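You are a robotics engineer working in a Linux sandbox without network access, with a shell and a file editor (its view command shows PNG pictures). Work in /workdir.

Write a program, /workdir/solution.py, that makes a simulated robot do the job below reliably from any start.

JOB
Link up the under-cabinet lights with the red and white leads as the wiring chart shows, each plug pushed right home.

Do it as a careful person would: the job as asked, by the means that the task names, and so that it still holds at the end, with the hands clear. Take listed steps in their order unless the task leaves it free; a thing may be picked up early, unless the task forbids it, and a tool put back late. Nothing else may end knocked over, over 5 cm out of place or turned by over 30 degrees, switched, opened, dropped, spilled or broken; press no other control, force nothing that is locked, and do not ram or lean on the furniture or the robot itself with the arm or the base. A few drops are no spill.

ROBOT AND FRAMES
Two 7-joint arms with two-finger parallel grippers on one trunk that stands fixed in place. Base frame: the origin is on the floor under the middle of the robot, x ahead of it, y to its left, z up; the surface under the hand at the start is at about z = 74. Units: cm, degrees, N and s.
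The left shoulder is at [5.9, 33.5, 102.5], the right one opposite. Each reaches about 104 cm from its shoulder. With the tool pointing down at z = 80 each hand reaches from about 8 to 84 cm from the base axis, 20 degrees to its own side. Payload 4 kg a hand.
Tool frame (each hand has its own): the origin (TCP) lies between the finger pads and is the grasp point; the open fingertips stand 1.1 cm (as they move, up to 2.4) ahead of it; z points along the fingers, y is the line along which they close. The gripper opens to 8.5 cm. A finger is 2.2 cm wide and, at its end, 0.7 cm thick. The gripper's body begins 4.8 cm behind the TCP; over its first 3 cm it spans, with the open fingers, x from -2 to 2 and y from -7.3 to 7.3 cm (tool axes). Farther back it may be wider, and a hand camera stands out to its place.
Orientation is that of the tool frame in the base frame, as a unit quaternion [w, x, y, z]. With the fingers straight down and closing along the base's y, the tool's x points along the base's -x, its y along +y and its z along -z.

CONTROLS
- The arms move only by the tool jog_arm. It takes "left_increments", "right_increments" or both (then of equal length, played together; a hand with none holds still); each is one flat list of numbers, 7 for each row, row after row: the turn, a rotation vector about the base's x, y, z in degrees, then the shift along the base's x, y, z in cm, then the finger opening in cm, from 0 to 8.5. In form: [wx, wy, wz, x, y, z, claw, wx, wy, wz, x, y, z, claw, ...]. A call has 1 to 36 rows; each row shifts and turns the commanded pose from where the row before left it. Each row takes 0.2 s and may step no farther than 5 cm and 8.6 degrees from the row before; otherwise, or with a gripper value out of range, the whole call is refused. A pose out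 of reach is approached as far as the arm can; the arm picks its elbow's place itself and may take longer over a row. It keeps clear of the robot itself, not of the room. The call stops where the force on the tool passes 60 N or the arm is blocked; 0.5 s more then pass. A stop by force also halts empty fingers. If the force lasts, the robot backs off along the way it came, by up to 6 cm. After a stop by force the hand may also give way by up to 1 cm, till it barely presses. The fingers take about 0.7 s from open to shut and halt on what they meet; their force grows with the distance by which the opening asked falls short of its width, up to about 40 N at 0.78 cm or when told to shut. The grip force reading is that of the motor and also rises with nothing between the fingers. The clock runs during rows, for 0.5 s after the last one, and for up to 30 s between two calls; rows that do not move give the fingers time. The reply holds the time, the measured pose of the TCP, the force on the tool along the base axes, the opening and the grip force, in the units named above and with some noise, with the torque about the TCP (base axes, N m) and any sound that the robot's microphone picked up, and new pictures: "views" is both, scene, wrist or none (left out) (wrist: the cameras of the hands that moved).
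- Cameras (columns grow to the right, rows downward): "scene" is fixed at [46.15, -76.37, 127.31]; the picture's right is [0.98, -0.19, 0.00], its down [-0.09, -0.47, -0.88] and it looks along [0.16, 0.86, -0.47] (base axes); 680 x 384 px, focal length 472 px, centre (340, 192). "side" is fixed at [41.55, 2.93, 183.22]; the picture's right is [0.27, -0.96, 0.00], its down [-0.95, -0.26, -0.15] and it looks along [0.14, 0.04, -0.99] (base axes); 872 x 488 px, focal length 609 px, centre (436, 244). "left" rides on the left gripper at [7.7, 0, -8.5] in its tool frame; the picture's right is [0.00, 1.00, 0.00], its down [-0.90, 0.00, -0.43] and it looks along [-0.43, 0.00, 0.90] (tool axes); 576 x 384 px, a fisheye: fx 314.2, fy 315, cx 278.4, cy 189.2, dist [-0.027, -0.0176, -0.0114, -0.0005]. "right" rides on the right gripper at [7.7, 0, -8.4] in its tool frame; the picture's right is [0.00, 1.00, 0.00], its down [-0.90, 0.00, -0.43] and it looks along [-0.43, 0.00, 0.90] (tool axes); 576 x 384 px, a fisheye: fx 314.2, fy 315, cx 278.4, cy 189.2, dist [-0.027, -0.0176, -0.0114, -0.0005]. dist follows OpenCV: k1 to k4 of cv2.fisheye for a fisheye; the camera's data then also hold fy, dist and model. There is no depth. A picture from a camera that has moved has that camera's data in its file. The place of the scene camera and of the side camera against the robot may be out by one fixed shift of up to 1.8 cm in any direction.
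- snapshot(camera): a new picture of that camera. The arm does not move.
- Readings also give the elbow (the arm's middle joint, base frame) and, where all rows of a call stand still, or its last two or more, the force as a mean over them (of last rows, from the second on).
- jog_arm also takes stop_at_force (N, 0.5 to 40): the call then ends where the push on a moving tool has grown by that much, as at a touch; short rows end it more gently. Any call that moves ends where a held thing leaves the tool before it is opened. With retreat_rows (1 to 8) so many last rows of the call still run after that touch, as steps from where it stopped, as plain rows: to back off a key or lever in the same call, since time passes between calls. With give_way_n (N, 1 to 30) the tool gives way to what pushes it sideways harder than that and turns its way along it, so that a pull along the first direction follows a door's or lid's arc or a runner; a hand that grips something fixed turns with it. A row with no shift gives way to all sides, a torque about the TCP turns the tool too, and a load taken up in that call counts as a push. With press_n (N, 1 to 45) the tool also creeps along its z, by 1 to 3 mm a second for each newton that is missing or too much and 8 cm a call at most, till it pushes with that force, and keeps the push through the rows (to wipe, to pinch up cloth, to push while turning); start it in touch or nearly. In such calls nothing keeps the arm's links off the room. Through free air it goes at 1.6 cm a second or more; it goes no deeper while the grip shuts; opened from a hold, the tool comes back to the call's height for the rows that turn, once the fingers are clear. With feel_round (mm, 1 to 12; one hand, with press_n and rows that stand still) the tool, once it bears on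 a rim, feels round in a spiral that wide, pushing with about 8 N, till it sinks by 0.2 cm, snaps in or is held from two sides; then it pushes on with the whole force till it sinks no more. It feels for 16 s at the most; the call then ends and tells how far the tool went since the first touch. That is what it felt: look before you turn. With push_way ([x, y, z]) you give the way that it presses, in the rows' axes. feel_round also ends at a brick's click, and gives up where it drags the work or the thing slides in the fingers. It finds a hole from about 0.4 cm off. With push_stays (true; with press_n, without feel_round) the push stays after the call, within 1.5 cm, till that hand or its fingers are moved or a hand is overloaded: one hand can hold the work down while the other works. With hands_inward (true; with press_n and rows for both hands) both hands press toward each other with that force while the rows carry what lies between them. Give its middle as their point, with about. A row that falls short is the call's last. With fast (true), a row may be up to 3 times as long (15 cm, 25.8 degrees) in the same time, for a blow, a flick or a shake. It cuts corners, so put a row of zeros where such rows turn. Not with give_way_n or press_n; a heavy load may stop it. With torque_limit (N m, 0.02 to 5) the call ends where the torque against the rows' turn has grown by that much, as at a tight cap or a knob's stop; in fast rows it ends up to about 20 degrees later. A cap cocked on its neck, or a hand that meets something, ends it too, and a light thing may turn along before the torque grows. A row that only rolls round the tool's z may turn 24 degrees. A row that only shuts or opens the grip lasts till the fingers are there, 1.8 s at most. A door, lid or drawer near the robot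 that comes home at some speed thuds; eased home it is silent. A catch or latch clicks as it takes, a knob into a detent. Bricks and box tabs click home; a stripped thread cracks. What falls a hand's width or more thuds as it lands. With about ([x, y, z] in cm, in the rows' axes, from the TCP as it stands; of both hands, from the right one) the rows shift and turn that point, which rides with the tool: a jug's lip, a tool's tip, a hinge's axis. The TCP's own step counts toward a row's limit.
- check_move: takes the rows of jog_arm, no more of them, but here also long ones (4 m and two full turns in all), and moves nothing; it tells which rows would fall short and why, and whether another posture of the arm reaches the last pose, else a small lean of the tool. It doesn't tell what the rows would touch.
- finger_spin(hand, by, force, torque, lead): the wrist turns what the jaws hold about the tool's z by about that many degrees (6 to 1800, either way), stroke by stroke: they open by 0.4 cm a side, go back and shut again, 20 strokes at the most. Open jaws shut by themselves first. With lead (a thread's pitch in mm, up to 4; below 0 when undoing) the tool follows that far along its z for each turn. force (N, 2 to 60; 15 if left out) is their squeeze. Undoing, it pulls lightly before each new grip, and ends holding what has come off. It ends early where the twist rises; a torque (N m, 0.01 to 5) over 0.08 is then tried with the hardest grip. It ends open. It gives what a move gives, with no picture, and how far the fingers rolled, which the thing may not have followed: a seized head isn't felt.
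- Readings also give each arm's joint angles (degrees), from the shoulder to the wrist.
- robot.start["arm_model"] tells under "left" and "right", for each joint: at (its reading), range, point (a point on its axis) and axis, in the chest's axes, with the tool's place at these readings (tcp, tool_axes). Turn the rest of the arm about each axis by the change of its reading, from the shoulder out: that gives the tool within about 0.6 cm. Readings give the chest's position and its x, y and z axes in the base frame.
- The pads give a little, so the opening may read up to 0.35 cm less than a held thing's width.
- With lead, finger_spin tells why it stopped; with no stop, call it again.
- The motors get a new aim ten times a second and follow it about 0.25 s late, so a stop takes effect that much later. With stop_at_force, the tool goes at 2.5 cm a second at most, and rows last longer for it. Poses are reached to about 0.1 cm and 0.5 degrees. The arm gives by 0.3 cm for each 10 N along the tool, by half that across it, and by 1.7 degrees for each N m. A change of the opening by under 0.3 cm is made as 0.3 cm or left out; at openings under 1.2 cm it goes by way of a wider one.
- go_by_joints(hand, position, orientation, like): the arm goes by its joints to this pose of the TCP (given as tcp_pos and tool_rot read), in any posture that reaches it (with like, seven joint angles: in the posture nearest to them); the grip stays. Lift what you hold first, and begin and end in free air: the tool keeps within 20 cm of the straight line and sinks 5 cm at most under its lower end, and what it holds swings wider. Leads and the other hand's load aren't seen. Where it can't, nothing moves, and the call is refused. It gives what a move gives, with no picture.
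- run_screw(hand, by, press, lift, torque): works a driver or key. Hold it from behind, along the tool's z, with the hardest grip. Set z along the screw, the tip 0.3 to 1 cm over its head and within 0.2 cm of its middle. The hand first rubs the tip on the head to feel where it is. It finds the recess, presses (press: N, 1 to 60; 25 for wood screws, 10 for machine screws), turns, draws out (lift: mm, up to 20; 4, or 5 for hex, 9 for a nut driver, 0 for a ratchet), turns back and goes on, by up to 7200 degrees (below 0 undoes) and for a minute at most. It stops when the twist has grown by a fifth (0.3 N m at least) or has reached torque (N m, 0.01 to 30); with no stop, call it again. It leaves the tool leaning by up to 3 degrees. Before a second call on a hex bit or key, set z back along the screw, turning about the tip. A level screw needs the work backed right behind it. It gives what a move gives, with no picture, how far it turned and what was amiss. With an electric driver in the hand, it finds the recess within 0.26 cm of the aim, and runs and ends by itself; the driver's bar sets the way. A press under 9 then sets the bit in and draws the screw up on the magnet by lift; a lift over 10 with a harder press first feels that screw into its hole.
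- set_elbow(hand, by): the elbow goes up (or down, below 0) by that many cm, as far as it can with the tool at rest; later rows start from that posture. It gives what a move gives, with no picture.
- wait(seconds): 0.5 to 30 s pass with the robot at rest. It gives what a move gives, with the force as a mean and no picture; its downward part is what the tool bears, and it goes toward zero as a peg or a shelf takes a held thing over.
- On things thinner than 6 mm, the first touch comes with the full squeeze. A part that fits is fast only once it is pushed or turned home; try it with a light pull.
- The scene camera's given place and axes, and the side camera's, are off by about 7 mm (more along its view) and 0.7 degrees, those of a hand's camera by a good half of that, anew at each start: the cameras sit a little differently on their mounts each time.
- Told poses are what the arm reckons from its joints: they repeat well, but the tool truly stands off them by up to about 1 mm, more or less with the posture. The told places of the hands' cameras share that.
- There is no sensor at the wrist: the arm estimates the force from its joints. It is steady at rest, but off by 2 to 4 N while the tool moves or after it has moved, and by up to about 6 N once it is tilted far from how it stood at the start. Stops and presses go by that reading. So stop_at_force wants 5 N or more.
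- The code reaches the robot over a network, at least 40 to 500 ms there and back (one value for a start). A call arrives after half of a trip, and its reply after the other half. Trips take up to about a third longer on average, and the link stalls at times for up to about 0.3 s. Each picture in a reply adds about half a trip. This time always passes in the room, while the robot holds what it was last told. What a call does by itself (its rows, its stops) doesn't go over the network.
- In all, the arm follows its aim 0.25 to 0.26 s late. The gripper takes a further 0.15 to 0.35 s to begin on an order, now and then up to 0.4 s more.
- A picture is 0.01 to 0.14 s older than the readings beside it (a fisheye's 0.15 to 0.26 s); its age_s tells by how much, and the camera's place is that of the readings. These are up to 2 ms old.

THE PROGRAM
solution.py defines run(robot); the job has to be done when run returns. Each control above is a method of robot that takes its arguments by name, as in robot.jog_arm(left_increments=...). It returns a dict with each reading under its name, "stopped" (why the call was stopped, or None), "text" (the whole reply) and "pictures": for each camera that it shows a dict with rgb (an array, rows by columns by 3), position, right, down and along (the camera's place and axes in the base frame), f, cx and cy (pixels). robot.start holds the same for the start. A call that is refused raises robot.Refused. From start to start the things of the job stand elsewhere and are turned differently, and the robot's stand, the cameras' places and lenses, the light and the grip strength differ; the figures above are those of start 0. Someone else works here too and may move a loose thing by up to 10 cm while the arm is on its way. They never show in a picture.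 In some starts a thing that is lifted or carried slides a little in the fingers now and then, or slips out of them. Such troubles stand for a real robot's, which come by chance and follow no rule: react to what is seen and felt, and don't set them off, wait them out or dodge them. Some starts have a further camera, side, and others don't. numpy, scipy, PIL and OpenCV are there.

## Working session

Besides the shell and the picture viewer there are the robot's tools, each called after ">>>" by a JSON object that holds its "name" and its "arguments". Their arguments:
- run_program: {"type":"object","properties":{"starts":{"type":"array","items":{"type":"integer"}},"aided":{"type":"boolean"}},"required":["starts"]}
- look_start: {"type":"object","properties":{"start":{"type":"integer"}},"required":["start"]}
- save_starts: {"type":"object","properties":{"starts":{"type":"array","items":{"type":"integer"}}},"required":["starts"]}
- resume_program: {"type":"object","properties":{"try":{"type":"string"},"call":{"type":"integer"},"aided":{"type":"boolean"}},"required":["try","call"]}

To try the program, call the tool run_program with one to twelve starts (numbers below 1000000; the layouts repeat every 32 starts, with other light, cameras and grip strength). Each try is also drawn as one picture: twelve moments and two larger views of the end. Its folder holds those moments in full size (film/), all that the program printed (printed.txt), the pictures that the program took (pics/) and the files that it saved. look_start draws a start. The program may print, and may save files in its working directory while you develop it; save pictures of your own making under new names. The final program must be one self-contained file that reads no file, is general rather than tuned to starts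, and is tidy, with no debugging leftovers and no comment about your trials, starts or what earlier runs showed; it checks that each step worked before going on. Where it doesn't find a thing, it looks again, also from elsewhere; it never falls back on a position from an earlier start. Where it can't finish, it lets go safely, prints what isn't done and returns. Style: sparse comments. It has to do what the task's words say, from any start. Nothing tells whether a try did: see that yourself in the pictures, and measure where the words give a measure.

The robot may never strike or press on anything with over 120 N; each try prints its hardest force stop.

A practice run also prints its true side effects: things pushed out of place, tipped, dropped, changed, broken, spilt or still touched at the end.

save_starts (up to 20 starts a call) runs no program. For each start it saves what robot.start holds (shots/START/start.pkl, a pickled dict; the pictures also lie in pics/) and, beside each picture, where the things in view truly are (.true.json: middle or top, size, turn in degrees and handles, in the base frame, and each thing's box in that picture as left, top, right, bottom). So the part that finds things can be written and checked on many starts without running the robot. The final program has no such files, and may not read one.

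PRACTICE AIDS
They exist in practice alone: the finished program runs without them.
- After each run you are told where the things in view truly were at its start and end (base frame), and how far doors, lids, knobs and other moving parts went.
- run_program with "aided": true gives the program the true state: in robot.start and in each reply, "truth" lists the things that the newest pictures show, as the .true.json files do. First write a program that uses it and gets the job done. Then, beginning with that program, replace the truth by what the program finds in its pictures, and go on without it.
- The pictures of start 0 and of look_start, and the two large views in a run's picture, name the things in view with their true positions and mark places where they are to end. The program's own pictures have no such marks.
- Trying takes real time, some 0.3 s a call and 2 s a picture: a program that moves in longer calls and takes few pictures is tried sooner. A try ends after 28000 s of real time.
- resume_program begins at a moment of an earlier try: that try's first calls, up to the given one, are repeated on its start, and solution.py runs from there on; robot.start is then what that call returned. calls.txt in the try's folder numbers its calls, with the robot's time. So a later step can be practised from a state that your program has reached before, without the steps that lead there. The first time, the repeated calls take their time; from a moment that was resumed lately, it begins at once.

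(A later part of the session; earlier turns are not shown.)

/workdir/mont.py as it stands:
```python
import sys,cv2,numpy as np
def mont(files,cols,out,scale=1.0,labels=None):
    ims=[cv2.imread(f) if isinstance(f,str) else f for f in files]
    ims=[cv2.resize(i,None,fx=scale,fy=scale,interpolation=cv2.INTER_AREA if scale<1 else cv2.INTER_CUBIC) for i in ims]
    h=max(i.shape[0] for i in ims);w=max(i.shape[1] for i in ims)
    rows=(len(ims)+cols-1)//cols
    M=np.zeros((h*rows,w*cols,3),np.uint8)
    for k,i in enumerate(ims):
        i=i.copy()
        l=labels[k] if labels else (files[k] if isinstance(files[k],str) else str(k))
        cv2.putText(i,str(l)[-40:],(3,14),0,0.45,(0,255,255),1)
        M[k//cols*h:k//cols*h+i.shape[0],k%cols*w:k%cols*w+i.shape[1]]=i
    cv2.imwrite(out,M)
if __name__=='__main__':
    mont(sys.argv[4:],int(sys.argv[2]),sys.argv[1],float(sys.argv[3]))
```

>>> {"name": "run_program", "arguments": {"starts": [317,329,331,129,130,132,133,135,149,150]}}

```text
start 317: the program ran to its end; ended at 1233 s after 406 calls; force stops 0; side effects: none; picture: runs/024_start317/film.png
truly, at the start (base frame, cm): link lead middle [51.1, 49.7, 74.2]; barrel plug middle [62.2, 48.3, 74.6], turned -110.0 degrees; barrel plug middle [60.6, 43.7, 74.6], turned -110.0 degrees; link lead middle [56.2, 26.1, 74.4]; barrel plug middle [65.3, 32.9, 74.6], turned -70.0 degrees; barrel plug middle [67.1, 28.5, 74.7], turned -60.0 degrees; link lead middle [57.5, 24.8, 74.3]; barrel plug middle [67.8, 20.4, 74.6], turned -126.0 degrees; barrel plug middle [65.0, 16.5, 74.6], turned -125.0 degrees; link lead middle [53.2, 8.5, 74.2]; barrel plug middle [64.3, 7.8, 74.6], turned -106.0 degrees; barrel plug middle [63.0, 3.2, 74.6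], turned -106.0 degrees; link lead middle [52.0, -4.2, 74.2]; barrel plug middle [63.0, -2.2, 74.6], turned -92.0 degrees; barrel plug middle [62.9, -7.0, 74.6], turned -92.0 degrees; link lead middle [53.7, -11.3, 74.2]
truly, at the end (base frame, cm): link lead middle [62.3, 33.5, 75.8]; barrel plug middle [71.3, 39.5, 78.1], turned -89.0 degrees; barrel plug middle [71.3, 33.8, 78.1], turned -90.0 degrees; link lead middle [63.0, 22.6, 76.3]; barrel plug middle [71.4, 30.2, 78.1], turned -90.0 degrees; barrel plug middle [71.3, 25.0, 78.1], turned -90.0 degrees; link lead middle [63.8, 7.9, 77.0]; barrel plug middle [71.4, 21.4, 78.1], turned -90.0 degrees; barrel plug middle [71.4, -6.8, 78.1], turned -90.0 degrees; link lead middle [61.1, 7.6, 76.0]; barrel plug middle [71.4, 14.8, 78.1], turned -90.0 degrees; barrel plug middle [71.4, 0.4, 78.1], turned -90.0 degrees; link lead middle [60.8, 2.0, 76.0]; barrel plug middle [71.4, 6.8, 78.1], turned -90.0 degrees; barrel plug middle [71.4, -3.2, 78.1], turned -90.0 degrees; link lead middle [60.8, -15.3, 76.0]
All seven leads are plugged in as the chart shows.

start 329: the program ran to its end; ended at 1245 s after 437 calls; force stops 0; side effects: none; picture: runs/024_start329/film.png
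truly, at the start (base frame, cm): link lead middle [57.1, 52.5, 74.2]; barrel plug middle [67.7, 48.8, 74.6], turned -122.0 degrees; barrel plug middle [65.2, 44.7, 74.6], turned -122.0 degrees; link lead middle [52.1, 32.0, 74.2]; barrel plug middle [62.3, 36.4, 74.6], turned -79.0 degrees; barrel plug middle [63.3, 31.7, 74.6], turned -79.0 degrees; link lead middle [50.9, 17.7, 74.3]; barrel plug middle [58.8, 25.4, 74.6], turned -60.0 degrees; barrel plug middle [61.5, 21.6, 74.6], turned -59.0 degrees; link lead middle [51.0, 12.6, 74.3]; barrel plug middle [61.9, 15.0, 74.6], turned -84.0 degrees; barrel plug middle [61.8, 11.9, 74.6], turned -89.0 degrees; link lead middle [56.2, -4.6, 74.2]; barrel plug middle [64.9, 2.4, 74.6], turned -63.0 degrees; barrel plug middle [67.1, -1.9, 74.6], turned -64.0 degrees; link lead middle [54.7, -13.5, 74.4]
truly, at the end (base frame, cm): link lead middle [60.6, 41.5, 76.2]; barrel plug middle [71.3, 44.5, 78.1], turned -90.0 degrees; barrel plug middle [71.3, 38.8, 78.1], turned -90.0 degrees; link lead middle [60.6, 32.4, 76.1]; barrel plug middle [71.3, 35.2, 78.1], turned -90.0 degrees; barrel plug middle [71.4, 30.0, 78.1], turned -90.0 degrees; link lead middle [63.6, 12.1, 77.1]; barrel plug middle [71.4, 26.4, 78.1], turned -89.0 degrees; barrel plug middle [71.3, -1.8, 78.2], turned -90.0 degrees; link lead middle [61.1, 12.9, 75.9]; barrel plug middle [71.4, 19.8, 78.1], turned -90.0 degrees; barrel plug middle [71.4, 5.4, 78.1], turned -90.0 degrees; link lead middle [60.7, 6.8, 76.1]; barrel plug middle [71.4, 11.8, 78.1], turned -90.0 degrees; barrel plug middle [71.3, 1.8, 78.1], turned -90.0 degrees; link lead middle [60.8, -10.5, 76.0]
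All seven leads are plugged in as the chart shows.

start 331: the program ran to its end; ended at 1252 s after 464 calls; force stops 0; side effects: none; picture: runs/024_start331/film.png
truly, at the start (base frame, cm): link lead middle [54.1, 36.0, 74.3]; barrel plug middle [62.6, 43.2, 74.6], turned -62.0 degrees; barrel plug middle [64.8, 38.9, 74.6], turned -64.0 degrees; link lead middle [50.7, 31.0, 74.4]; barrel plug middle [61.9, 32.9, 74.7], turned -89.0 degrees; barrel plug middle [61.3, 28.4, 74.6], turned -95.0 degrees; link lead middle [51.2, 23.3, 74.4]; barrel plug middle [61.4, 18.8, 74.6], turned -127.0 degrees; barrel plug middle [58.6, 14.9, 74.6], turned -127.0 degrees; link lead middle [53.4, 4.2, 74.2]; barrel plug middle [63.8, 8.3, 74.6], turned -81.0 degrees; barrel plug middle [64.6, 3.6, 74.6], turned -81.0 degrees; link lead middle [55.1, -6.4, 74.2]; barrel plug middle [65.1, -1.7, 74.6], turned -73.0 degrees; barrel plug middle [66.5, -6.3, 74.6], turned -73.0 degrees; link lead middle [43.8, -15.1, 74.2]
truly, at the end (base frame, cm): link lead middle [61.9, 32.8, 76.3]; barrel plug middle [71.4, 39.5, 78.1], turned -90.0 degrees; barrel plug middle [71.4, 33.8, 78.1], turned -90.0 degrees; link lead middle [61.9, 24.3, 76.2]; barrel plug middle [71.4, 30.2, 78.1], turned -90.0 degrees; barrel plug middle [71.4, 25.0, 78.1], turned -89.0 degrees; link lead middle [64.2, 8.5, 77.2]; barrel plug middle [71.4, 21.4, 78.1], turned 174.0 degrees; barrel plug middle [71.4, -6.8, 78.1], turned -61.0 degrees; link lead middle [61.1, 7.5, 76.0]; barrel plug middle [71.4, 14.8, 78.1], turned -89.0 degrees; barrel plug middle [71.4, 0.4, 78.1], turned -90.0 degrees; link lead middle [60.8, 2.5, 76.0]; barrel plug middle [71.4, 6.8, 78.1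], turned -90.0 degrees; barrel plug middle [71.4, -3.2, 78.1], turned -90.0 degrees; link lead middle [60.7, -15.6, 76.1]
All seven leads are plugged in as the chart shows.

start 129: the program ran to its end; ended at 1138 s after 430 calls; force stops 0; side effects: none; picture: runs/024_start129/film.png
truly, at the start (base frame, cm): link lead middle [54.8, 38.7, 74.2]; barrel plug middle [66.0, 37.5, 74.6], turned -109.0 degrees; barrel plug middle [64.4, 32.9, 74.6], turned -109.0 degrees; link lead middle [47.5, 20.1, 74.2]; barrel plug middle [57.8, 24.4, 74.6], turned -80.0 degrees; barrel plug middle [58.6, 19.7, 74.6], turned -80.0 degrees; link lead middle [56.8, 15.0, 74.2]; barrel plug middle [68.0, 15.9, 74.6], turned -98.0 degrees; barrel plug middle [67.3, 11.1, 74.6], turned -98.0 degrees; link lead middle [51.8, -0.8, 74.2]; barrel plug middle [62.0, 3.9, 74.6], turned -74.0 degrees; barrel plug middle [63.1, -0.7, 74.6], turned -78.0 degrees; link lead middle [55.6, -8.5, 74.2]; barrel plug middle [66.8, -8.5, 74.6], turned -96.0 degrees; barrel plug middle [65.7, -13.1, 74.6], turned -104.0 degrees; link lead middle [46.6, -15.2, 74.2]
truly, at the end (base frame, cm): link lead middle [60.6, 31.5, 76.1]; barrel plug middle [71.3, 34.5, 78.1], turned -90.0 degrees; barrel plug middle [71.4, 28.8, 78.1], turned -90.0 degrees; link lead middle [60.6, 22.3, 76.1]; barrel plug middle [71.4, 25.2, 78.1], turned -90.0 degrees; barrel plug middle [71.4, 20.0, 78.1], turned -90.0 degrees; link lead middle [63.7, 2.3, 77.0]; barrel plug middle [71.4, 16.4, 78.1], turned -90.0 degrees; barrel plug middle [71.4, -11.8, 78.1], turned -90.0 degrees; link lead middle [61.1, 2.5, 76.0]; barrel plug middle [71.4, 9.8, 78.1], turned -90.0 degrees; barrel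 plug middle [71.4, -4.6, 78.1], turned -90.0 degrees; link lead middle [60.8, -3.0, 76.0]; barrel plug middle [71.4, 1.8, 78.1], turned -90.0 degrees; barrel plug middle [71.4, -8.2, 78.1], turned -90.0 degrees; link lead middle [60.8, -20.2, 76.1]
All seven leads are plugged in as the chart shows.

start 130: the program ran to its end; ended at 1199 s after 408 calls; force stops 0; side effects: none; picture: runs/024_start130/film.png
truly, at the start (base frame, cm): link lead middle [56.2, 30.1, 74.2]; barrel plug middle [67.2, 32.2, 74.6], turned -92.0 degrees; barrel plug middle [67.1, 27.4, 74.6], turned -92.0 degrees; link lead middle [46.3, 18.0, 74.2]; barrel plug middle [56.8, 14.1, 74.6], turned -123.0 degrees; barrel plug middle [54.2, 10.1, 74.6], turned -123.0 degrees; link lead middle [50.7, 6.5, 74.2]; barrel plug middle [61.7, 8.3, 74.6], turned -92.0 degrees; barrel plug middle [61.5, 3.5, 74.6], turned -92.0 degrees; link lead middle [52.1, -0.9, 74.2]; barrel plug middle [63.3, -2.4, 74.6], turned -110.0 degrees; barrel plug middle [61.6, -6.9, 74.6], turned -110.0 degrees; link lead middle [54.4, -18.5, 74.2]; barrel plug middle [65.5, -19.5, 74.6], turned -108.0 degrees; barrel plug middle [64.1, -24.1, 74.6], turned -108.0 degrees; link lead middle [45.7, -31.3, 74.2]
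truly, at the end (base frame, cm): link lead middle [60.6, 21.5, 76.1]; barrel plug middle [71.4, 24.5, 78.1], turned -90.0 degrees; barrel plug middle [71.4, 18.8, 78.1], turned -90.0 degrees; link lead middle [60.6, 13.0, 76.1]; barrel plug middle [71.4, 15.2, 78.1], turned -90.0 degrees; barrel plug middle [71.4, 10.0, 78.1], turned -90.0 degrees; link lead middle [63.7, -7.7, 77.0]; barrel plug middle [71.4, 6.4, 78.1], turned -90.0 degrees; barrel plug middle [71.4, -21.7, 78.1], turned -91.0 degrees; link lead middle [61.1, -7.7, 76.0]; barrel plug middle [71.4, -0.2, 78.1], turned -90.0 degrees; barrel plug middle [71.4, -14.6, 78.1], turned -90.0 degrees; link lead middle [60.8, -13.1, 76.0]; barrel plug middle [71.4, -8.2, 78.1], turned -90.0 degrees; barrel plug middle [71.4, -18.2, 78.1], turned -90.0 degrees; link lead middle [60.8, -30.5, 76.1]
All seven leads are plugged in as the chart shows.

start 132: the program ran to its end; ended at 1612 s after 611 calls; force stops 0; side effects: none; picture: runs/024_start132/film.png
truly, at the start (base frame, cm): link lead middle [49.1, 38.1, 74.2]; barrel plug middle [58.1, 44.6, 74.6], turned -66.0 degrees; barrel plug middle [60.1, 40.2, 74.6], turned -66.0 degrees; link lead middle [56.7, 31.6, 74.2]; barrel plug middle [66.7, 36.6, 74.6], turned -76.0 degrees; barrel plug middle [67.9, 31.9, 74.6], turned -76.0 degrees; link lead middle [48.0, 17.1, 74.2]; barrel plug middle [59.0, 19.0, 74.6], turned -93.0 degrees; barrel plug middle [58.8, 14.2, 74.6], turned -93.0 degrees; link lead middle [55.4, 7.8, 74.3]; barrel plug middle [65.0, 12.0, 74.6], turned -83.0 degrees; barrel plug middle [67.2, 7.4, 74.6], turned -87.0 degrees; link lead middle [54.4, 4.2, 74.3]; barrel plug middle [65.5, 1.2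, 74.6], turned -112.0 degrees; barrel plug middle [62.8, -2.6, 74.6], turned -117.0 degrees; link lead middle [49.2, -14.2, 74.2]
truly, at the end (base frame, cm): link lead middle [60.6, 36.4, 76.2]; barrel plug middle [71.3, 39.5, 78.2], turned -90.0 degrees; barrel plug middle [71.3, 33.8, 78.1], turned -90.0 degrees; link lead middle [60.6, 27.5, 76.1]; barrel plug middle [71.4, 30.2, 78.1], turned -90.0 degrees; barrel plug middle [71.3, 25.0, 78.1], turned -90.0 degrees; link lead middle [63.6, 7.4, 77.3]; barrel plug middle [71.4, 21.4, 78.1], turned -89.0 degrees; barrel plug middle [71.4, -6.8, 78.1], turned -91.0 degrees; link lead middle [61.1, 7.0, 76.3]; barrel plug middle [71.4, 14.8, 78.1], turned -90.0 degrees; barrel plug middle [71.4, 0.4, 78.1], turned -90.0 degrees; link lead middle [61.3, 3.5, 76.0]; barrel plug middle [71.3, 6.9, 78.1], turned -92.0 degrees; barrel plug middle [71.4, -3.2, 78.1], turned -90.0 degrees; link lead middle [60.8, -15.3, 76.0]
All seven leads are plugged in as the chart shows.

start 133: the program ran to its end; ended at 1189 s after 428 calls; force stops 0; side effects: none; picture: runs/024_start133/film.png
truly, at the start (base frame, cm): link lead middle [53.1, 32.8, 74.4]; barrel plug middle [63.1, 39.2, 74.6], turned -68.0 degrees; barrel plug middle [63.7, 33.4, 74.6], turned -67.0 degrees; link lead middle [52.3, 30.8, 74.4]; barrel plug middle [63.6, 29.3, 74.7], turned -105.0 degrees; barrel plug middle [61.5, 24.9, 74.6], turned -115.0 degrees; link lead middle [47.1, 11.8, 74.2]; barrel plug middle [58.1, 13.8, 74.6], turned -92.0 degrees; barrel plug middle [57.9, 9.0, 74.6], turned -92.0 degrees; link lead middle [52.1, -4.9, 74.2]; barrel plug middle [60.8, 2.1, 74.6], turned -64.0 degrees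; barrel plug middle [62.9, -2.2, 74.6], turned -64.0 degrees; link lead middle [56.4, -14.0, 74.4]; barrel plug middle [65.8, -8.3, 74.6], turned -79.0 degrees; barrel plug middle [67.7, -13.0, 74.6], turned -70.0 degrees; link lead middle [53.7, -16.8, 74.5]
truly, at the end (base frame, cm): link lead middle [60.6, 31.4, 76.2]; barrel plug middle [71.4, 34.5, 78.1], turned -90.0 degrees; barrel plug middle [71.4, 28.8, 78.1], turned -90.0 degrees; link lead middle [60.6, 22.3, 76.1]; barrel plug middle [71.4, 25.2, 78.1], turned -90.0 degrees; barrel plug middle [71.4, 20.0, 78.1], turned -90.0 degrees; link lead middle [63.7, 2.3, 77.0]; barrel plug middle [71.4, 16.4, 78.1], turned -89.0 degrees; barrel plug middle [71.4, -11.8, 78.1], turned -90.0 degrees; link lead middle [61.1, 2.5, 75.9]; barrel plug middle [71.3, 9.8, 78.1], turned -90.0 degrees; barrel plug middle [71.4, -4.6, 78.1], turned -90.0 degrees; link lead middle [62.6, -7.6, 76.1]; barrel plug middle [71.4, 1.8, 78.1], turned -89.0 degrees; barrel plug middle [71.4, -8.2, 78.1], turned -90.0 degrees; link lead middle [62.5, -15.9, 76.6]
All seven leads are plugged in as the chart shows.

start 135: the program ran to its end; ended at 1613 s after 616 calls; force stops 0; side effects: none; picture: runs/024_start135/film.png
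truly, at the start (base frame, cm): link lead middle [49.9, 34.2, 74.2]; barrel plug middle [61.2, 34.5, 74.6], turned -101.0 degrees; barrel plug middle [60.2, 29.8, 74.6], turned -101.0 degrees; link lead middle [50.5, 21.9, 74.2]; barrel plug middle [61.7, 21.3, 74.6], turned -105.0 degrees; barrel plug middle [60.4, 16.7, 74.6], turned -105.0 degrees; link lead middle [47.1, 8.4, 74.2]; barrel plug middle [58.2, 9.3, 74.6], turned -98.0 degrees; barrel plug middle [57.6, 4.5, 74.6], turned -98.0 degrees; link lead middle [55.2, -8.9, 74.3]; barrel plug middle [64.2, -2.5, 74.6], turned -69.0 degrees; barrel plug middle [66.5, -6.9, 74.6], turned -69.0 degrees; link lead middle [50.7, -12.1, 74.3]; barrel plug middle [61.9, -11.4, 74.7], turned -98.0 degrees; barrel plug middle [61.1, -16.2, 74.6], turned -99.0 degrees; link lead middle [46.7, -29.3, 74.3]
truly, at the end (base frame, cm): link lead middle [60.6, 26.5, 76.1]; barrel plug middle [71.3, 29.5, 78.1], turned -90.0 degrees; barrel plug middle [71.4, 23.8, 78.1], turned -90.0 degrees; link lead middle [60.6, 17.9, 76.1]; barrel plug middle [71.4, 20.2, 78.1], turned -90.0 degrees; barrel plug middle [71.4, 15.0, 78.1], turned -90.0 degrees; link lead middle [63.7, -2.6, 76.7]; barrel plug middle [71.4, 11.4, 78.1], turned -89.0 degrees; barrel plug middle [71.4, -16.7, 78.1], turned -91.0 degrees; link lead middle [61.2, -3.1, 75.9]; barrel plug middle [71.4, 4.8, 78.1], turned -90.0 degrees; barrel plug middle [71.4, -9.6, 78.1], turned -90.0 degrees; link lead middle [60.9, -7.8, 76.2]; barrel plug middle [71.4, -3.2, 78.1], turned -90.0 degrees; barrel plug middle [71.4, -13.2, 78.1], turned -90.0 degrees; link lead middle [60.8, -25.8, 75.9]
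All seven leads are plugged in as the chart shows.

start 149: the program ran to its end; ended at 1180 s after 407 calls; force stops 0; side effects: none; picture: runs/024_start149/film.png
truly, at the start (base frame, cm): link lead middle [46.0, 36.0, 74.2]; barrel plug middle [57.8, 34.5, 74.6], turned -102.0 degrees; barrel plug middle [55.2, 31.3, 74.6], turned -101.0 degrees; link lead middle [50.2, 27.9, 74.2]; barrel plug middle [60.9, 25.1, 74.6], turned -113.0 degrees; barrel plug middle [59.0, 20.8, 74.6], turned -118.0 degrees; link lead middle [47.9, 7.1, 74.2]; barrel plug middle [58.8, 9.6, 74.6], turned -90.0 degrees; barrel plug middle [58.8, 4.8, 74.6], turned -90.0 degrees; link lead middle [51.7, -1.2, 74.2]; barrel plug middle [63.0, -1.2, 74.6], turned -103.0 degrees; barrel plug middle [61.9, -5.9, 74.6], turned -103.0 degrees; link lead middle [51.9, -12.5, 74.2]; barrel plug middle [63.0, -11.4, 74.6], turned -97.0 degrees; barrel plug middle [62.5, -16.2, 74.6], turned -97.0 degrees; link lead middle [48.8, -23.4, 74.2]
truly, at the end (base frame, cm): link lead middle [60.6, 26.4, 76.1]; barrel plug middle [71.4, 29.5, 78.1], turned -90.0 degrees; barrel plug middle [71.4, 23.8, 78.1], turned -90.0 degrees; link lead middle [60.6, 17.7, 76.1]; barrel plug middle [71.4, 20.2, 78.1], turned -90.0 degrees; barrel plug middle [71.4, 15.0, 78.1], turned -90.0 degrees; link lead middle [63.6, -2.7, 77.1]; barrel plug middle [71.3, 11.4, 78.1], turned -89.0 degrees; barrel plug middle [71.4, -16.8, 78.1], turned -90.0 degrees; link lead middle [61.1, -2.4, 76.0]; barrel plug middle [71.3, 4.8, 78.1], turned -90.0 degrees; barrel plug middle [71.4, -9.6, 78.1], turned -90.0 degrees; link lead middle [60.8, -8.1, 76.0]; barrel plug middle [71.4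, -3.2, 78.1], turned -90.0 degrees; barrel plug middle [71.4, -13.2, 78.1], turned -90.0 degrees; link lead middle [60.8, -25.3, 76.1]
All seven leads are plugged in as the chart shows.

start 150: the program ran to its end; ended at 1172 s after 411 calls; force stops 0; side effects: none; picture: runs/024_start150/film.png
truly, at the start (base frame, cm): link lead middle [52.8, 49.5, 74.2]; barrel plug middle [63.7, 47.0, 74.6], turned -115.0 degrees; barrel plug middle [61.7, 42.7, 74.6], turned -115.0 degrees; link lead middle [48.8, 33.9, 74.2]; barrel plug middle [59.8, 36.0, 74.6], turned -91.0 degrees; barrel plug middle [59.7, 31.2, 74.6], turned -91.0 degrees; link lead middle [54.7, 28.5, 74.2]; barrel plug middle [66.3, 28.5, 74.6], turned -116.0 degrees; barrel plug middle [64.2, 24.2, 74.6], turned -116.0 degrees; link lead middle [53.4, 12.9, 74.2]; barrel plug middle [64.5, 12.2, 74.6], turned -106.0 degrees; barrel plug middle [63.2, 7.5, 74.6], turned -106.0 degrees; link lead middle [51.5, -2.2, 74.2]; barrel plug middle [61.7, 2.9, 74.6], turned -73.0 degrees; barrel plug middle [62.5, -1.5, 74.6], turned -77.0 degrees; link lead middle [52.5, -7.9, 74.4]
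truly, at the end (base frame, cm): link lead middle [60.6, 41.4, 76.0]; barrel plug middle [71.4, 44.5, 78.0], turned -90.0 degrees; barrel plug middle [71.4, 38.8, 78.1], turned -90.0 degrees; link lead middle [60.6, 32.9, 76.1]; barrel plug middle [71.4, 35.2, 78.1], turned -90.0 degrees; barrel plug middle [71.4, 30.0, 78.1], turned -90.0 degrees; link lead middle [63.7, 12.1, 77.1]; barrel plug middle [71.4, 26.4, 78.1], turned -90.0 degrees; barrel plug middle [71.4, -1.8, 78.1], turned -90.0 degrees; link lead middle [61.1, 12.4, 76.0]; barrel plug middle [71.4, 19.8, 78.1], turned -90.0 degrees; barrel plug middle [71.4, 5.4, 78.1], turned -90.0 degrees; link lead middle [60.8, 6.9, 76.0]; barrel plug middle [71.4, 11.8, 78.1], turned -90.0 degrees; barrel plug middle [71.4, 1.8, 78.1], turned -90.0 degrees; link lead middle [60.8, -10.3, 76.0]
All seven leads are plugged in as the chart shows.
```

```bash
cd /workdir; ./ev.sh 024; grep -h POSTURE runs/024_*/log.txt | cut -c1-200; cat endview.py; python endview.py 024 317 329 331 129 130 132 133 135 149 150
```

```text
024_start129 [430 1138] ....... 225:DRAG ....... OUT -0.13..0.07 WIRING ok 33
024_start130 [408 1199] .............. OUT -0.1..0.12 WIRING ok 38
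024_start132 [611 1612] ....... 212:T .... 344:NUDGE 389:DRAG 436:DRAG 484:NUDGE ... OUT -0.08..0.07 WIRING ok 32
024_start133 [428 1189] ........ 237:T . 257:T ..... OUT -0.05..0.07 WIRING ok 45
024_start135 [616 1613] ...... 199:DRAG 213:T . 233:T 274:FELT 0.4 . 295:DRAG 304:TUGGED 310:T . 330:T ..... 459:REDO_sensor_OUT_tugged 474:REDO_dimmer_IN_tugged 488:REDO_sensor_IN_tugged 502:REDO_driver_OUT_tugged 516:REDO_light_C_tugged 531:REDO_splitter_3_tugged 545:REDO_splitter_1_tugged 559:REDO_light_A_tugged OUT -0.9..0.05 WIRING ok 75
024_start149 [407 1180] .............. OUT -0.13..0.02 WIRING ok 32
024_start150 [411 1172] .............. OUT -0.13..0.02 WIRING ok 32
024_start317 [406 1233] .............. OUT -0.15..0.05 WIRING ok 31
024_start329 [437 1245] ......... 274:DRAG ..... OUT -0.1..0.02 WIRING ok 33
024_start331 [464 1252] ....... 219:T .. 291:T ..... OUT -0.13..0.05 WIRING ok 35
[2 18] POSTURE left [-46.3, 18.2, -60.6, 88.1, 15.8, 83.2, 144.9] [-0.03, -0.01, 0.02, 0.15, -0.23, 0.04] None 18.4
[2 10] POSTURE left [-46.6, 17.9, -60.9, 88.5, 16.0, 82.7, 145.0] [-0.02, 0.0, 0.03, 0.04, 0.25, 0.07] None 10.1
[2 18] POSTURE left [-46.1, 18.2, -60.4, 88.1, 15.9, 83.1, 144.7] [0.06, 0.0, -0.02, 0.15, -0.09, 0.13] None 18.5
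[2 19] POSTURE left [-46.2, 18.2, -60.5, 88.1, 16.0, 83.1, 144.9] [0.01, -0.02, 0.01, -0.08, -0.07, 0.25] None 18.6
"endview.py RUN starts.. : last hand pictures of each start"
import sys,rec,cv2
from mont import mont
fs=[];ls=[]
for st in sys.argv[2:]:
    R=rec.load(f'{sys.argv[1]}_start{st}',False)
    P=[(n,p) for n in R if isinstance(R[n][2],dict) for c,p in R[n][2]['pictures'].items() if c in('left','right') and 'file' in p][-11:]
    P.sort(key=lambda t:t[1]['position'][1])
    for n,p in (P[2],P[5],P[8]): fs.append(cv2.imread(p['file'])[:300]);ls.append(f'{st}:{n}')
mont(fs,3,'v/a.png',1.0,ls)
```

View /workdir/v/a.png

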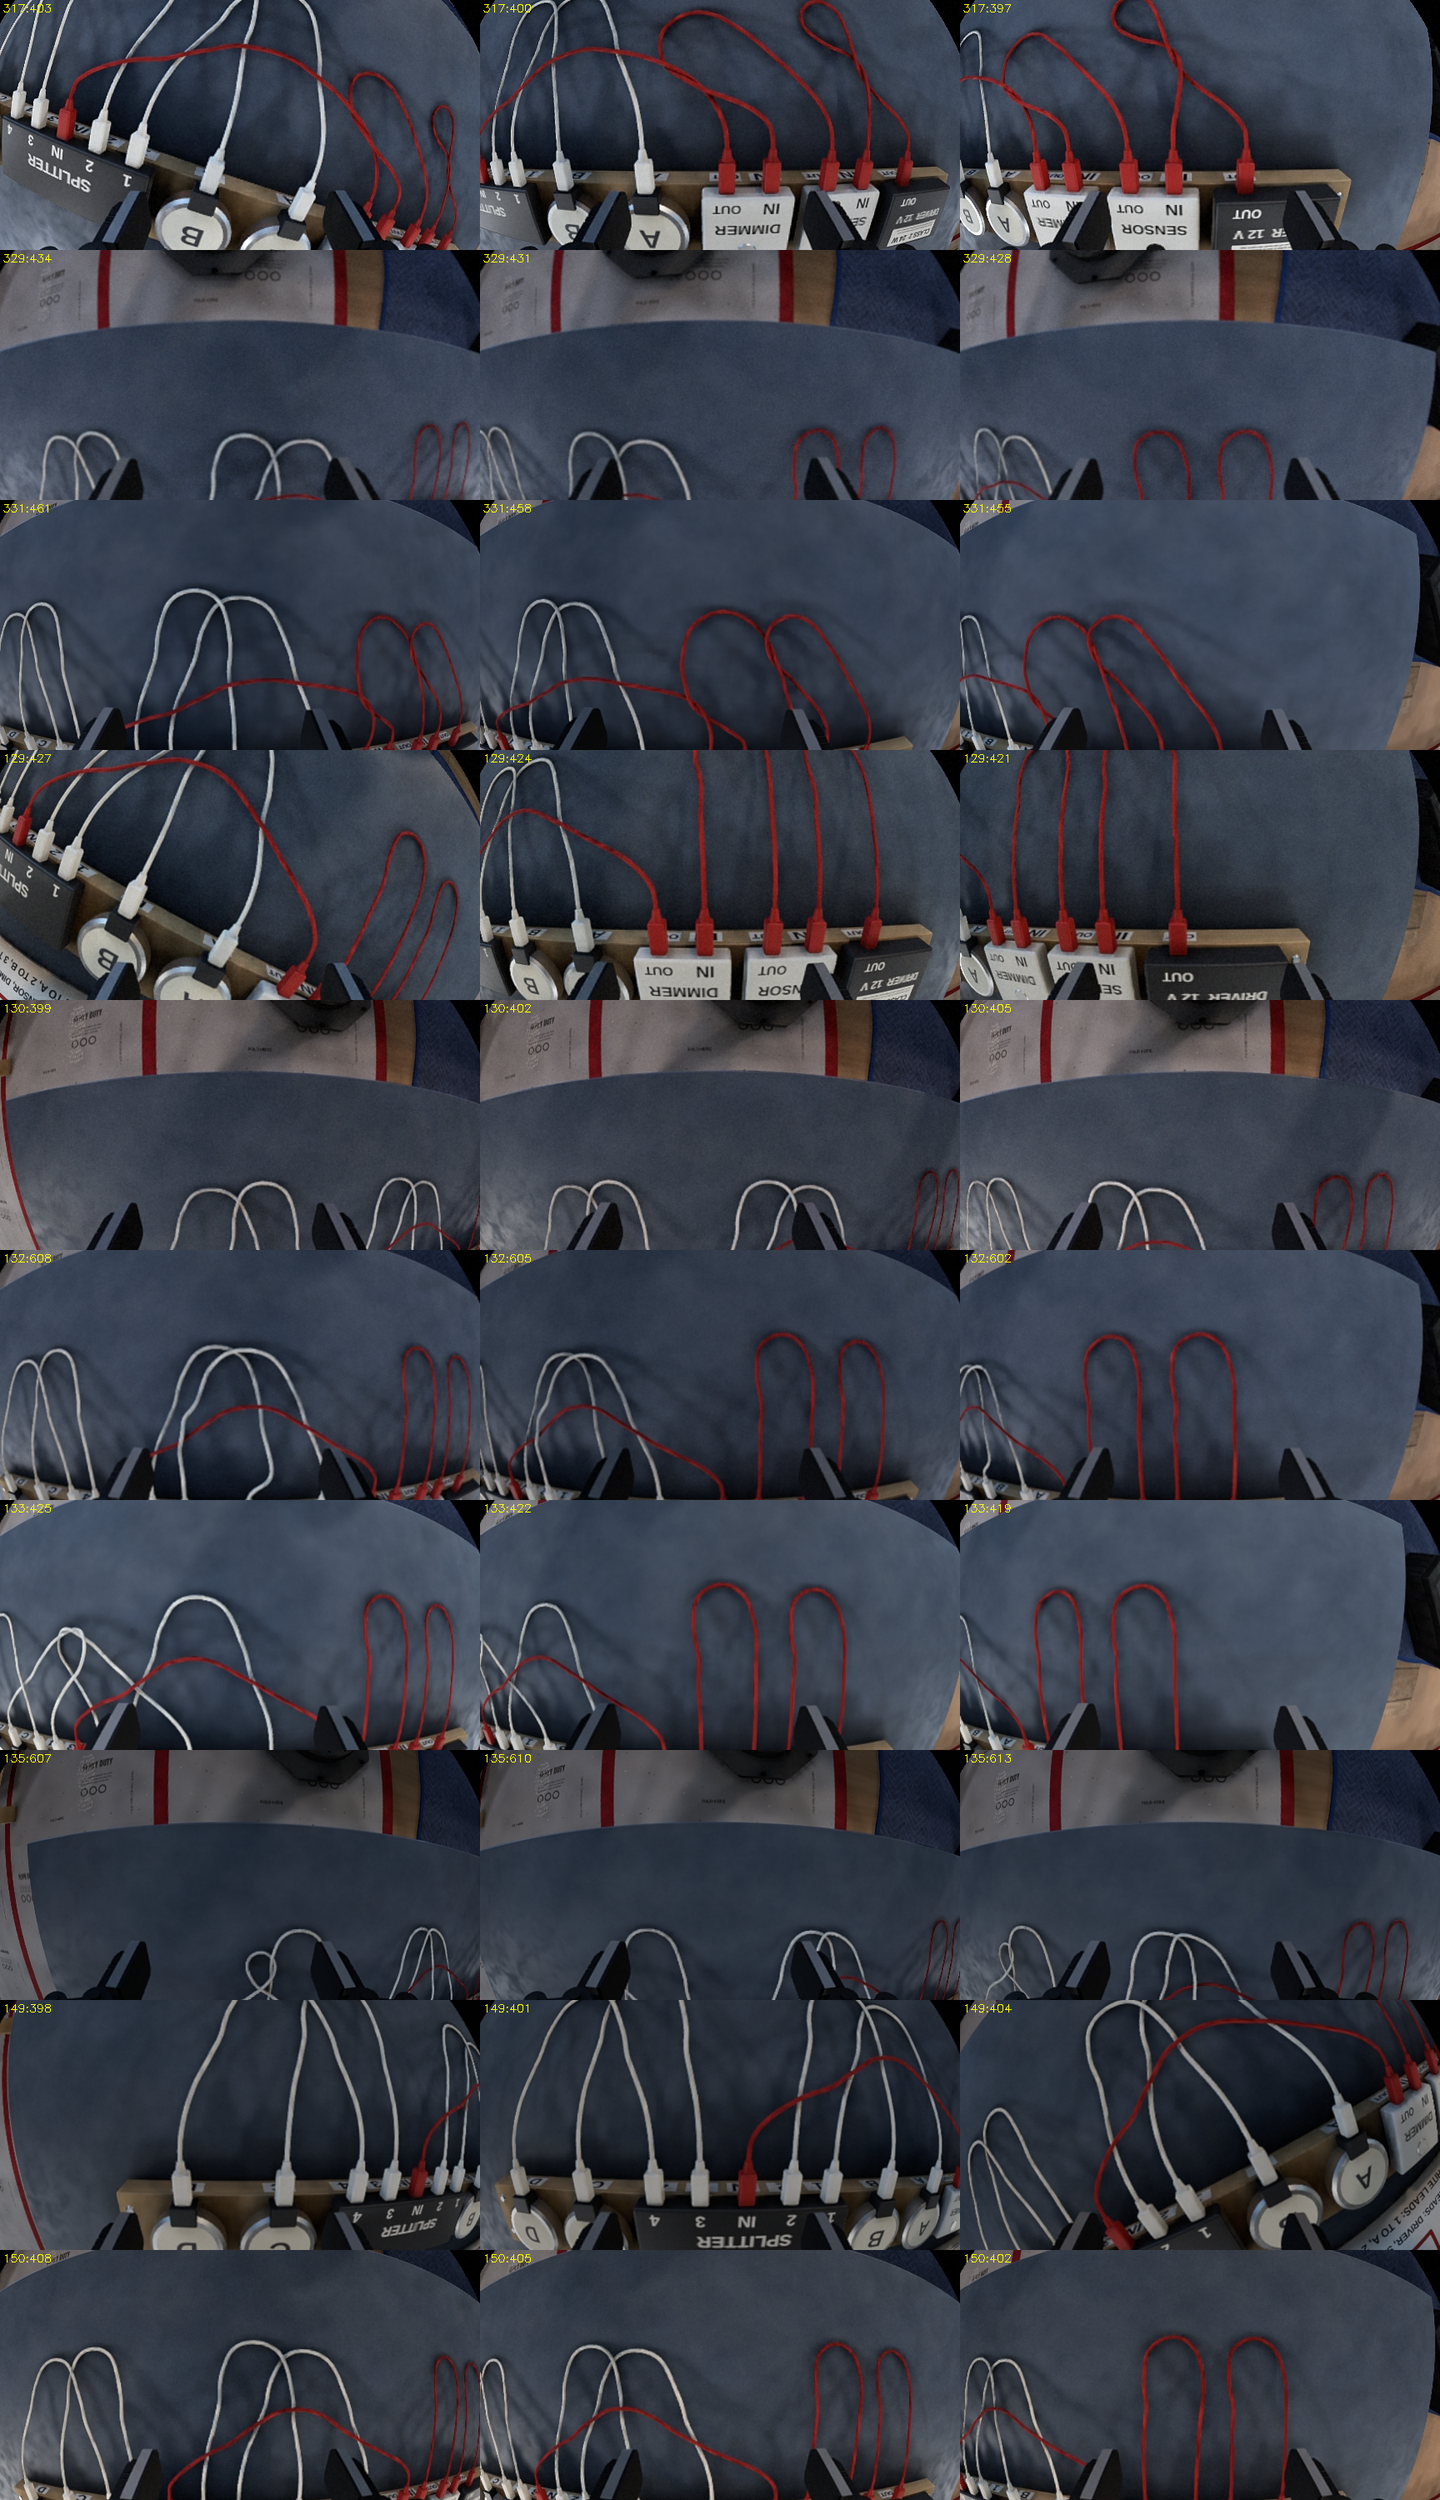

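```bash
cd /workdir; grep -h 'OUT \[\|WIRING' runs/024_start135/log.txt | cut -c1-400; awk -F'[][ ]' '$2>=268 && $2<=312' runs/024_start135/log.txt | grep -v 'trace\|out of reach' | cut -c1-260 | head -60
```

```text
[49 155] CONNECT sensor OUT [61.73, 21.43, 74.67] -16.93 0.0 best 0.0 
[122 354] CONNECT driver OUT [62.11, 34.75, 74.67] 41.89 0.0 best 0.0 
[310 856] CONNECT dimmer OUT [58.29, 9.36, 74.67] -9.77 0.0 best 0.0 
[590 1535] OUT [0.05, -0.03, -0.0, -0.03, -0.05, -0.05, -0.03, -0.08, -0.08, -0.03, -0.08, -0.1, -0.1, -0.9]
[615 1598] WIRING [('driver OUT', 'sensor IN', 99), ('sensor OUT', 'dimmer IN', 99), ('dimmer OUT', 'splitter IN', 99), ('splitter 1', 'light A', 99), ('splitter 2', 'light B', 99), ('splitter 3', 'light C', 75), ('splitter 4', 'light D', 75)]
[268 748] right go [63.41, -1.93, 82.16, 17.65, 15.0, 0.0] off [-0.05, 0.05, 0.02, -0.16, 0.08, -0.23] F [-0.6, 0.0, -0.4] w 2.61  
[269 751] right go [64.76, -1.5, 76.84, 17.65, 15.0, 0.0] off [-0.0, 0.13, -0.01, -0.16, -0.03, -0.21] F [-1.5, 2.0, 0.1] w 2.61 {'stop_at_force': 10} 
[270 753] right go [64.76, -1.5, 76.84, 17.65, 15.0, 0.0] off [-0.0, 0.13, 0.01, -0.16, -0.03, -0.21] F [-1.5, 2.0, 0.2] w 1.28  
[271 761] right go [68.65, 4.89, 80.39, -0.09, 15.0, 0.0] off [-0.09, 0.06, 0.01, 0.0, 0.06, 0.24] F [-0.8, 1.2, 0.5] w 1.33 {'stop_at_force': 12} 
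[271 761] carried
[272 762] right go [69.05, 4.89, 80.39, -0.09, 15.0, 0.0] off [-0.08, 0.11, 0.03, -0.01, 0.06, 0.13] F [-1.1, 0.8, -1.2] w 1.33  
[273 765] right go [72.06, 5.0, 80.42, -0.1, 15.06, 0.13] off [-2.5, 0.14, -0.03, 0.08, -0.36, -0.24] F [-1.9, 0.1, 0.5] w 1.33 {'stop_at_force': 18} ['stopped in row 11 (right hand): the force on the tool changed by as much as was asked; the commanded pose no
[273 765] pushed 18 0.9
[274 769] right go [69.56, 5.14, 80.39, -0.01, 14.7, -0.11] off [0.56, -0.28, 0.01, -0.72, -1.73, -0.26] F [-1.1, 1.1, -1.1] w 1.28 {'press_n': 11, 'feel_round': 7, 'push_way': [0.9999988484512656, -0.0015175955135510225, 0.0]} ['the right tool went since the 
[274 769] FELT 0.4
[275 770] right go [69.99, 4.81, 80.37, -0.09, 15.0, 0.0] off [0.05, -0.01, -0.07, -0.13, -0.18, 0.14] F [-0.9, 3.9, 0.1] w 1.28  
[276 773] right go [73.1, 4.81, 80.37, -0.09, 15.0, 0.0] off [-2.56, 0.01, -0.04, 0.05, -0.99, -0.34] F [-4.1, 1.2, 0.2] w 1.28 {'stop_at_force': 30} ['heard: snap', 'stopped in row 14 (right hand): the force on the tool changed by as much as was asked; the co
[276 773] pushed 30 -0.06
[277 775] right go [70.54, 4.82, 80.33, -0.04, 14.01, -0.34] off [0.06, -0.07, -0.03, -0.06, 0.92, 0.47] F [-0.6, 1.6, 0.4] w 2.29  
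[278 776] right go [70.02, 4.82, 82.26, -0.04, 14.01, -0.34] off [0.09, -0.05, 0.09, -0.04, 1.05, 0.58] F [0.1, 0.7, 0.9] w 2.29  
[279 778] right go [68.73, 4.8, 87.09, -0.04, 14.01, -0.34] off [0.09, 0.01, 0.02, -0.06, 0.92, 0.47] F [-1.0, 2.0, 0.4] w 2.29  
[279 778] SEATED light A True
[279 778] STEP 
[280 781] right go [65.63, -3.22, 86.33, -40.09, -9.81, 0.0] off [0.03, 0.01, -0.03, 0.07, -0.03, -0.16] F [-0.7, 0.5, 1.1] w 8.53  
[281 783] right go [67.51, -11.29, 85.82, -50.09, -15.0, 0.0] off [-0.0, 0.02, -0.03, -0.02, -0.02, -0.17] F [-0.5, 2.0, 1.5] w 8.53  
[282 787] right go [66.48, -12.28, 86.62, -0.09, -7.23, 0.0] off [-0.03, 0.03, 0.03, -0.13, -0.1, -0.24] F [0.8, 1.4, 1.5] w 8.53  
[283 789] right go [60.39, -15.27, 89.57, -0.09, 13.61, 0.0] off [0.03, 0.03, 0.02, -0.18, -0.06, -0.31] F [-1.2, 2.1, -0.2] w 8.53  
[284 792] right go [67.03, -25.28, 86.33, -0.09, -9.81, 0.0] off [-0.01, 0.06, -0.0, 0.1, 0.29, -0.11] F [-1.5, 0.8, 0.7] w 8.53  
[284 792] SIGHT 5 
[284 792] found [('w', 61.94, -10.59, 0.65, -34.75, 0.04), ('w', 61.1, -16.09, 0.65, -12.62, 0.05)] gone 1 loose 6  doubtful []
[284 792] CONNECT light B [61.94, -10.59, 74.67] -34.75 0.0 best 2.62 
[286 796] right go [67.01, -4.79, 87.76, -50.09, -6.0, 0.0] off [0.04, -0.05, 0.01, -0.02, -0.25, 0.11] F [-0.2, 0.6, -0.3] w 8.53  
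[287 799] right go [59.1, -4.71, 89.53, -0.09, -8.0, 0.0] off [-0.08, -0.03, 0.01, -0.13, 0.2, -0.24] F [-0.7, 1.7, 0.5] w 8.53  
[288 801] right go [49.09, -9.81, 90.53, -0.09, -8.0, 0.0] off [0.06, 0.02, -0.07, 0.32, -0.26, 0.02] F [-0.5, 1.7, 1.4] w 8.53  
[289 804] right go [69.41, -14.96, 87.76, -0.09, -6.0, 0.0] off [-0.02, 0.02, 0.04, -0.15, -0.07, 0.1] F [0.1, 0.4, 0.4] w 8.53  
[290 806] right go [59.08, -20.06, 89.53, -0.09, -8.0, 0.0] off [-0.03, 0.03, 0.05, -0.13, 0.2, -0.13] F [1.7, 1.3, 0.3] w 8.53  
[291 808] right go [49.07, -25.17, 90.53, -0.09, -8.0, 0.0] off [-0.03, -0.03, 0.02, -0.26, -0.26, -0.02] F [0.5, 0.9, 0.6] w 8.53  
[292 811] right go [69.39, -30.32, 87.76, -0.09, -6.0, 0.0] off [-0.03, -0.0, -0.01, -0.04, -0.31, 0.22] F [-2.0, 2.0, 0.5] w 8.53  
[293 813] right go [59.05, -35.42, 89.53, -0.09, -8.0, 0.0] off [-0.05, 0.01, -0.02, -0.27, -0.15, 0.2] F [-0.8, 1.7, 1.4] w 8.53  
[294 815] right go [49.05, -40.52, 90.53, -0.09, -8.0, 0.0] off [-0.09, -0.03, 0.01, -0.27, -0.15, 0.2] F [0.8, 1.6, 1.6] w 8.53  
[295 818] right go [69.36, -45.67, 87.76, -0.09, -6.0, 0.0] off [0.03, 0.02, -0.01, 0.2, -0.19, 0.12] F [0.0, 1.8, 0.1] w 8.53  
[295 818] SIGHT 10 
[295 818] found [('w', 61.95, -10.58, 0.65, -34.27, 0.04), ('w', 61.1, -16.07, 0.65, -12.54, 0.05), ('w', 56.93, -34.24, 0.65, -76.26, 0.04), ('w', 52.53, -34.68, 0.65, -66.8, 0.04)] gone 0 loose 6  doubtful []
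[295 818] pairs [(56.9, -34.2, 1, 99), (52.5, -34.7, 0, 99), (62.0, -10.6, 3, 99), (61.1, -16.1, 2, 99)]
[295 818] by body 2.74 by cord 1.16
[295 818] DRAG [61.95, -10.58, 74.67] [-5.31, -1.26, -0.0]
[296 818] HAUL 0.36 [51.49, -13.06, 76.84, -1.12, 0.0, 0.0]
[296 818] TAKE right [57.65, -7.52, 76.6, -31.12, 0.0, 0.0] open 2.0 cost 0.36 lean 0 flip 0 
[297 825] right go [57.65, -7.52, 83.6, -31.12, 0.0, 0.0] off [-0.03, 0.08, -0.06, 0.16, -0.08, -0.14] F [0.2, 1.0, 1.0] w 1.97  
[298 826] right go [57.65, -7.52, 82.1, -31.12, 0.0, 0.0] off [0.02, -0.09, -0.04, 0.16, -0.09, 0.33] F [0.7, 2.2, 0.1] w 1.97  
[299 829] right go [57.65, -7.52, 76.6, -31.12, 0.0, 0.0] off [0.03, 0.01, 0.05, 0.16, -0.09, 0.33] F [-0.6, 1.3, 1.2] w 1.97 {'stop_at_force': 10} 
[300 832] right go [57.65, -7.52, 76.6, -31.12, 0.0, 0.0] off [0.04, 0.02, 0.1, 0.16, -0.09, 0.33] F [-0.1, 1.0, 1.9] w 0.29  
[301 835] right go [51.49, -13.06, 76.84, -1.12, 0.0, 0.0] off [3.5, 4.97, 1.33, -21.02, 0.95, 1.12] F [4.5, 1.9, 1.0] w 0.29 {'stop_at_force': 10} ['stopped in row 15 (right hand): the force on the tool changed by as much as was asked; the commanded pose now 
[302 838] right go [54.99, -8.09, 78.17, -22.14, 0.95, 1.12] off [0.02, 0.07, 0.11, 0.0, 0.23, 0.04] F [-0.9, 0.3, -0.1] w 1.97  
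[303 839] right go [54.94, -8.11, 80.17, -22.14, 0.95, 1.12] off [-0.1, -0.12, -0.06, -0.01, -0.5, -0.45] F [1.1, 2.0, -0.9] w 2.0  
[304 841] right go [54.88, -8.15, 85.17, -22.14, 0.95, 1.12] off [-0.16, -0.08, -0.01, -0.01, -0.5, -0.45] F [-0.8, 0.8, -1.0] w 1.97  
[304 841] STEP 
[304 841] TUGGED
[305 844] right go [50.0, -45.0, 95.02, 0.0, 0.0, 0.0] off [0.03, -0.06, -0.03, -0.0, 0.11, -0.11] F [-1.2, 1.6, 1.0] w 1.97  
[306 846] left go [62.45, 22.34, 86.33, -0.09, -9.81, 0.0] off [-0.01, -0.03, -0.03, 0.3, -0.06, 0.25] F [-4.0, -1.7, 0.3] w 8.53  
[307 849] left go [67.22, 16.12, 85.82, 19.91, -15.0, 0.0] off [-0.03, -0.01, -0.02, 0.14, -0.11, 0.34] F [-2.1, -1.6, -1.1] w 8.53  
[308 851] left go [61.86, 9.34, 86.62, -0.09, -7.23, 0.0] off [-0.03, 0.0, 0.03, -0.16, -0.22, 0.33] F [-2.6, -1.7, -1.1] w 8.53  
[309 854] left go [55.77, 6.35, 89.57, -0.09, 13.61, 0.0] off [-0.04, -0.01, 0.01, 0.11, 0.06, 0.23] F [-2.0, -1.0, -0.8] w 8.53  
[310 856] left go [62.04, -1.56, 86.33, 19.91, -9.81, 0.0] off [-0.0, -0.03, 0.01, -0.05, -0.15, 0.35] F [-3.1, -0.6, -0.4] w 8.53  
[310 856] SIGHT 5 
```

```bash
cd /workdir; cat pm.py; awk -F'[][ ]' '$2>=572 && $2<=590' runs/024_start135/log.txt | grep ' go ' | cut -c1-90; grep -h 'OUT \[' runs/024_*/log.txt | grep -v CONNECT | cut -c1-200
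```

```text
"pm.py RUN COLS SCALE calls(n, a-b, n:cam)... [crop=x0,y0,x1,y1]"
import sys,rec,cv2
from mont import mont
R=rec.load(sys.argv[1],False);fs=[];ls=[];crop=None
for a in sys.argv[4:]:
    if a.startswith('crop='):crop=list(map(int,a[5:].split(',')));continue
    n,_,c=a.partition(':')
    lo,_,hi=n.partition('-')
    for k in range(int(lo),int(hi or lo)+1):
        if k in R and isinstance(R[k][2],dict):
          for cam,p in R[k][2]['pictures'].items():
            if (cam==c if c else cam in('left','right')) and 'file' in p: fs.append(cv2.imread(p['file']));ls.append(f'{k} {cam}')
if crop:fs=[f[crop[1]:crop[3],crop[0]:crop[2]] for f in fs]
mont(fs,int(sys.argv[2]),'v/a.png',float(sys.argv[3]),ls)
[572 1496] left go [70.82, 4.84, 80.13, -0.22, 6.54, 0.13] off [0.03, 0.05, -0.02, 0.09, 0
[573 1497] left go [70.58, 4.85, 82.12, -0.22, 6.54, 0.13] off [0.04, 0.03, -0.03, 0.09, 0
[574 1498] left go [69.97, 4.87, 87.08, -0.22, 6.54, 0.13] off [0.09, 0.02, -0.04, 0.09, 0
[575 1502] left go [70.58, 18.63, 87.11, 59.91, -12.0, 0.0] off [-0.03, 0.04, 0.07, 0.15, 
[576 1504] left go [71.41, 24.05, 87.11, 49.91, -12.0, 0.0] off [0.01, -0.0, -0.07, -0.16,
[577 1506] left go [71.42, 30.05, 87.11, 49.91, -12.0, 0.0] off [0.01, -0.03, 0.03, -0.09,
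[578 1508] left go [71.42, 36.05, 87.11, 49.91, -12.0, 0.0] off [0.05, -0.01, 0.01, 0.16, 
[579 1510] left go [70.61, 42.63, 87.11, 59.91, -12.0, 0.0] off [-0.02, 0.02, 0.03, 0.04, 
[580 1513] left go [50.0, 45.0, 95.02, 0.0, 0.0, 0.0] off [0.01, 0.01, -0.01, 0.23, -0.11,
[581 1517] right go [68.59, -52.03, 87.11, -80.09, -12.0, 0.0] off [0.0, 0.06, 0.04, 0.03,
[582 1519] right go [70.48, -45.35, 87.11, -60.09, -12.0, 0.0] off [0.0, 0.03, -0.03, -0.1
[583 1521] right go [70.49, -39.35, 87.11, -60.09, -12.0, 0.0] off [0.01, 0.01, -0.06, -0.
[584 1523] right go [71.32, -32.78, 87.11, -50.09, -12.0, 0.0] off [-0.0, 0.02, 0.01, 0.08
[585 1525] right go [71.33, -26.78, 87.11, -50.09, -12.0, 0.0] off [0.04, -0.02, -0.03, 0.
[586 1527] right go [71.34, -20.78, 87.11, -50.09, -12.0, 0.0] off [0.02, -0.02, -0.01, 0.
[587 1529] right go [70.52, -15.35, 87.11, -60.09, -12.0, 0.0] off [-0.01, -0.02, -0.03, 0
[588 1531] right go [69.62, -9.78, 87.11, -70.09, -12.0, 0.0] off [0.02, -0.04, -0.01, 0.3
[589 1533] right go [69.63, -3.78, 87.11, -70.09, -12.0, 0.0] off [-0.01, -0.02, -0.02, -0
[590 1535] right go [67.17, 1.97, 87.11, -80.09, -12.0, 0.0] off [0.02, -0.05, -0.04, -0.0
[404 1061] OUT [0.07, 0.02, 0.02, 0.02, -0.0, -0.08, -0.05, -0.13, -0.1, -0.08, -0.08, -0.13, -0.13, -0.13]
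[382 1118] OUT [0.12, 0.1, 0.1, 0.1, 0.1, 0.05, -0.0, -0.03, -0.05, 0.02, -0.05, -0.05, -0.1, -0.05]
[585 1536] OUT [0.07, 0.05, 0.02, 0.02, -0.0, -0.08, -0.03, -0.05, -0.05, -0.0, -0.08, -0.08, -0.05, -0.08]
[402 1110] OUT [-0.0, 0.02, 0.02, 0.02, 0.02, -0.05, -0.0, -0.0, 0.02, 0.07, -0.0, 0.02, 0.05, 0.02]
[590 1535] OUT [0.05, -0.03, -0.0, -0.03, -0.05, -0.05, -0.03, -0.08, -0.08, -0.03, -0.08, -0.1, -0.1, -0.9]
[381 1100] OUT [-0.0, 0.02, -0.03, -0.03, -0.03, -0.05, -0.03, -0.1, -0.13, -0.03, -0.05, -0.05, -0.05, -0.08]
[385 1092] OUT [-0.03, -0.05, -0.0, -0.03, -0.03, -0.1, -0.1, -0.13, -0.08, -0.0, -0.1, -0.1, 0.02, -0.03]
[380 1150] OUT [-0.0, -0.03, -0.03, -0.0, -0.05, -0.13, -0.15, -0.13, -0.1, -0.0, -0.05, 0.05, -0.05, -0.03]
[411 1163] OUT [-0.0, -0.0, -0.03, -0.03, -0.05, -0.08, -0.1, -0.1, -0.05, 0.02, -0.05, -0.03, -0.03, -0.1]
[438 1176] OUT [-0.03, -0.05, -0.05, -0.05, -0.05, -0.13, -0.1, -0.1, -0.05, -0.0, -0.08, -0.05, 0.05, -0.03]
```

```bash
cd /workdir; python pm.py 024_start135 2 1.3 581-584
```

```text
(no output)
```

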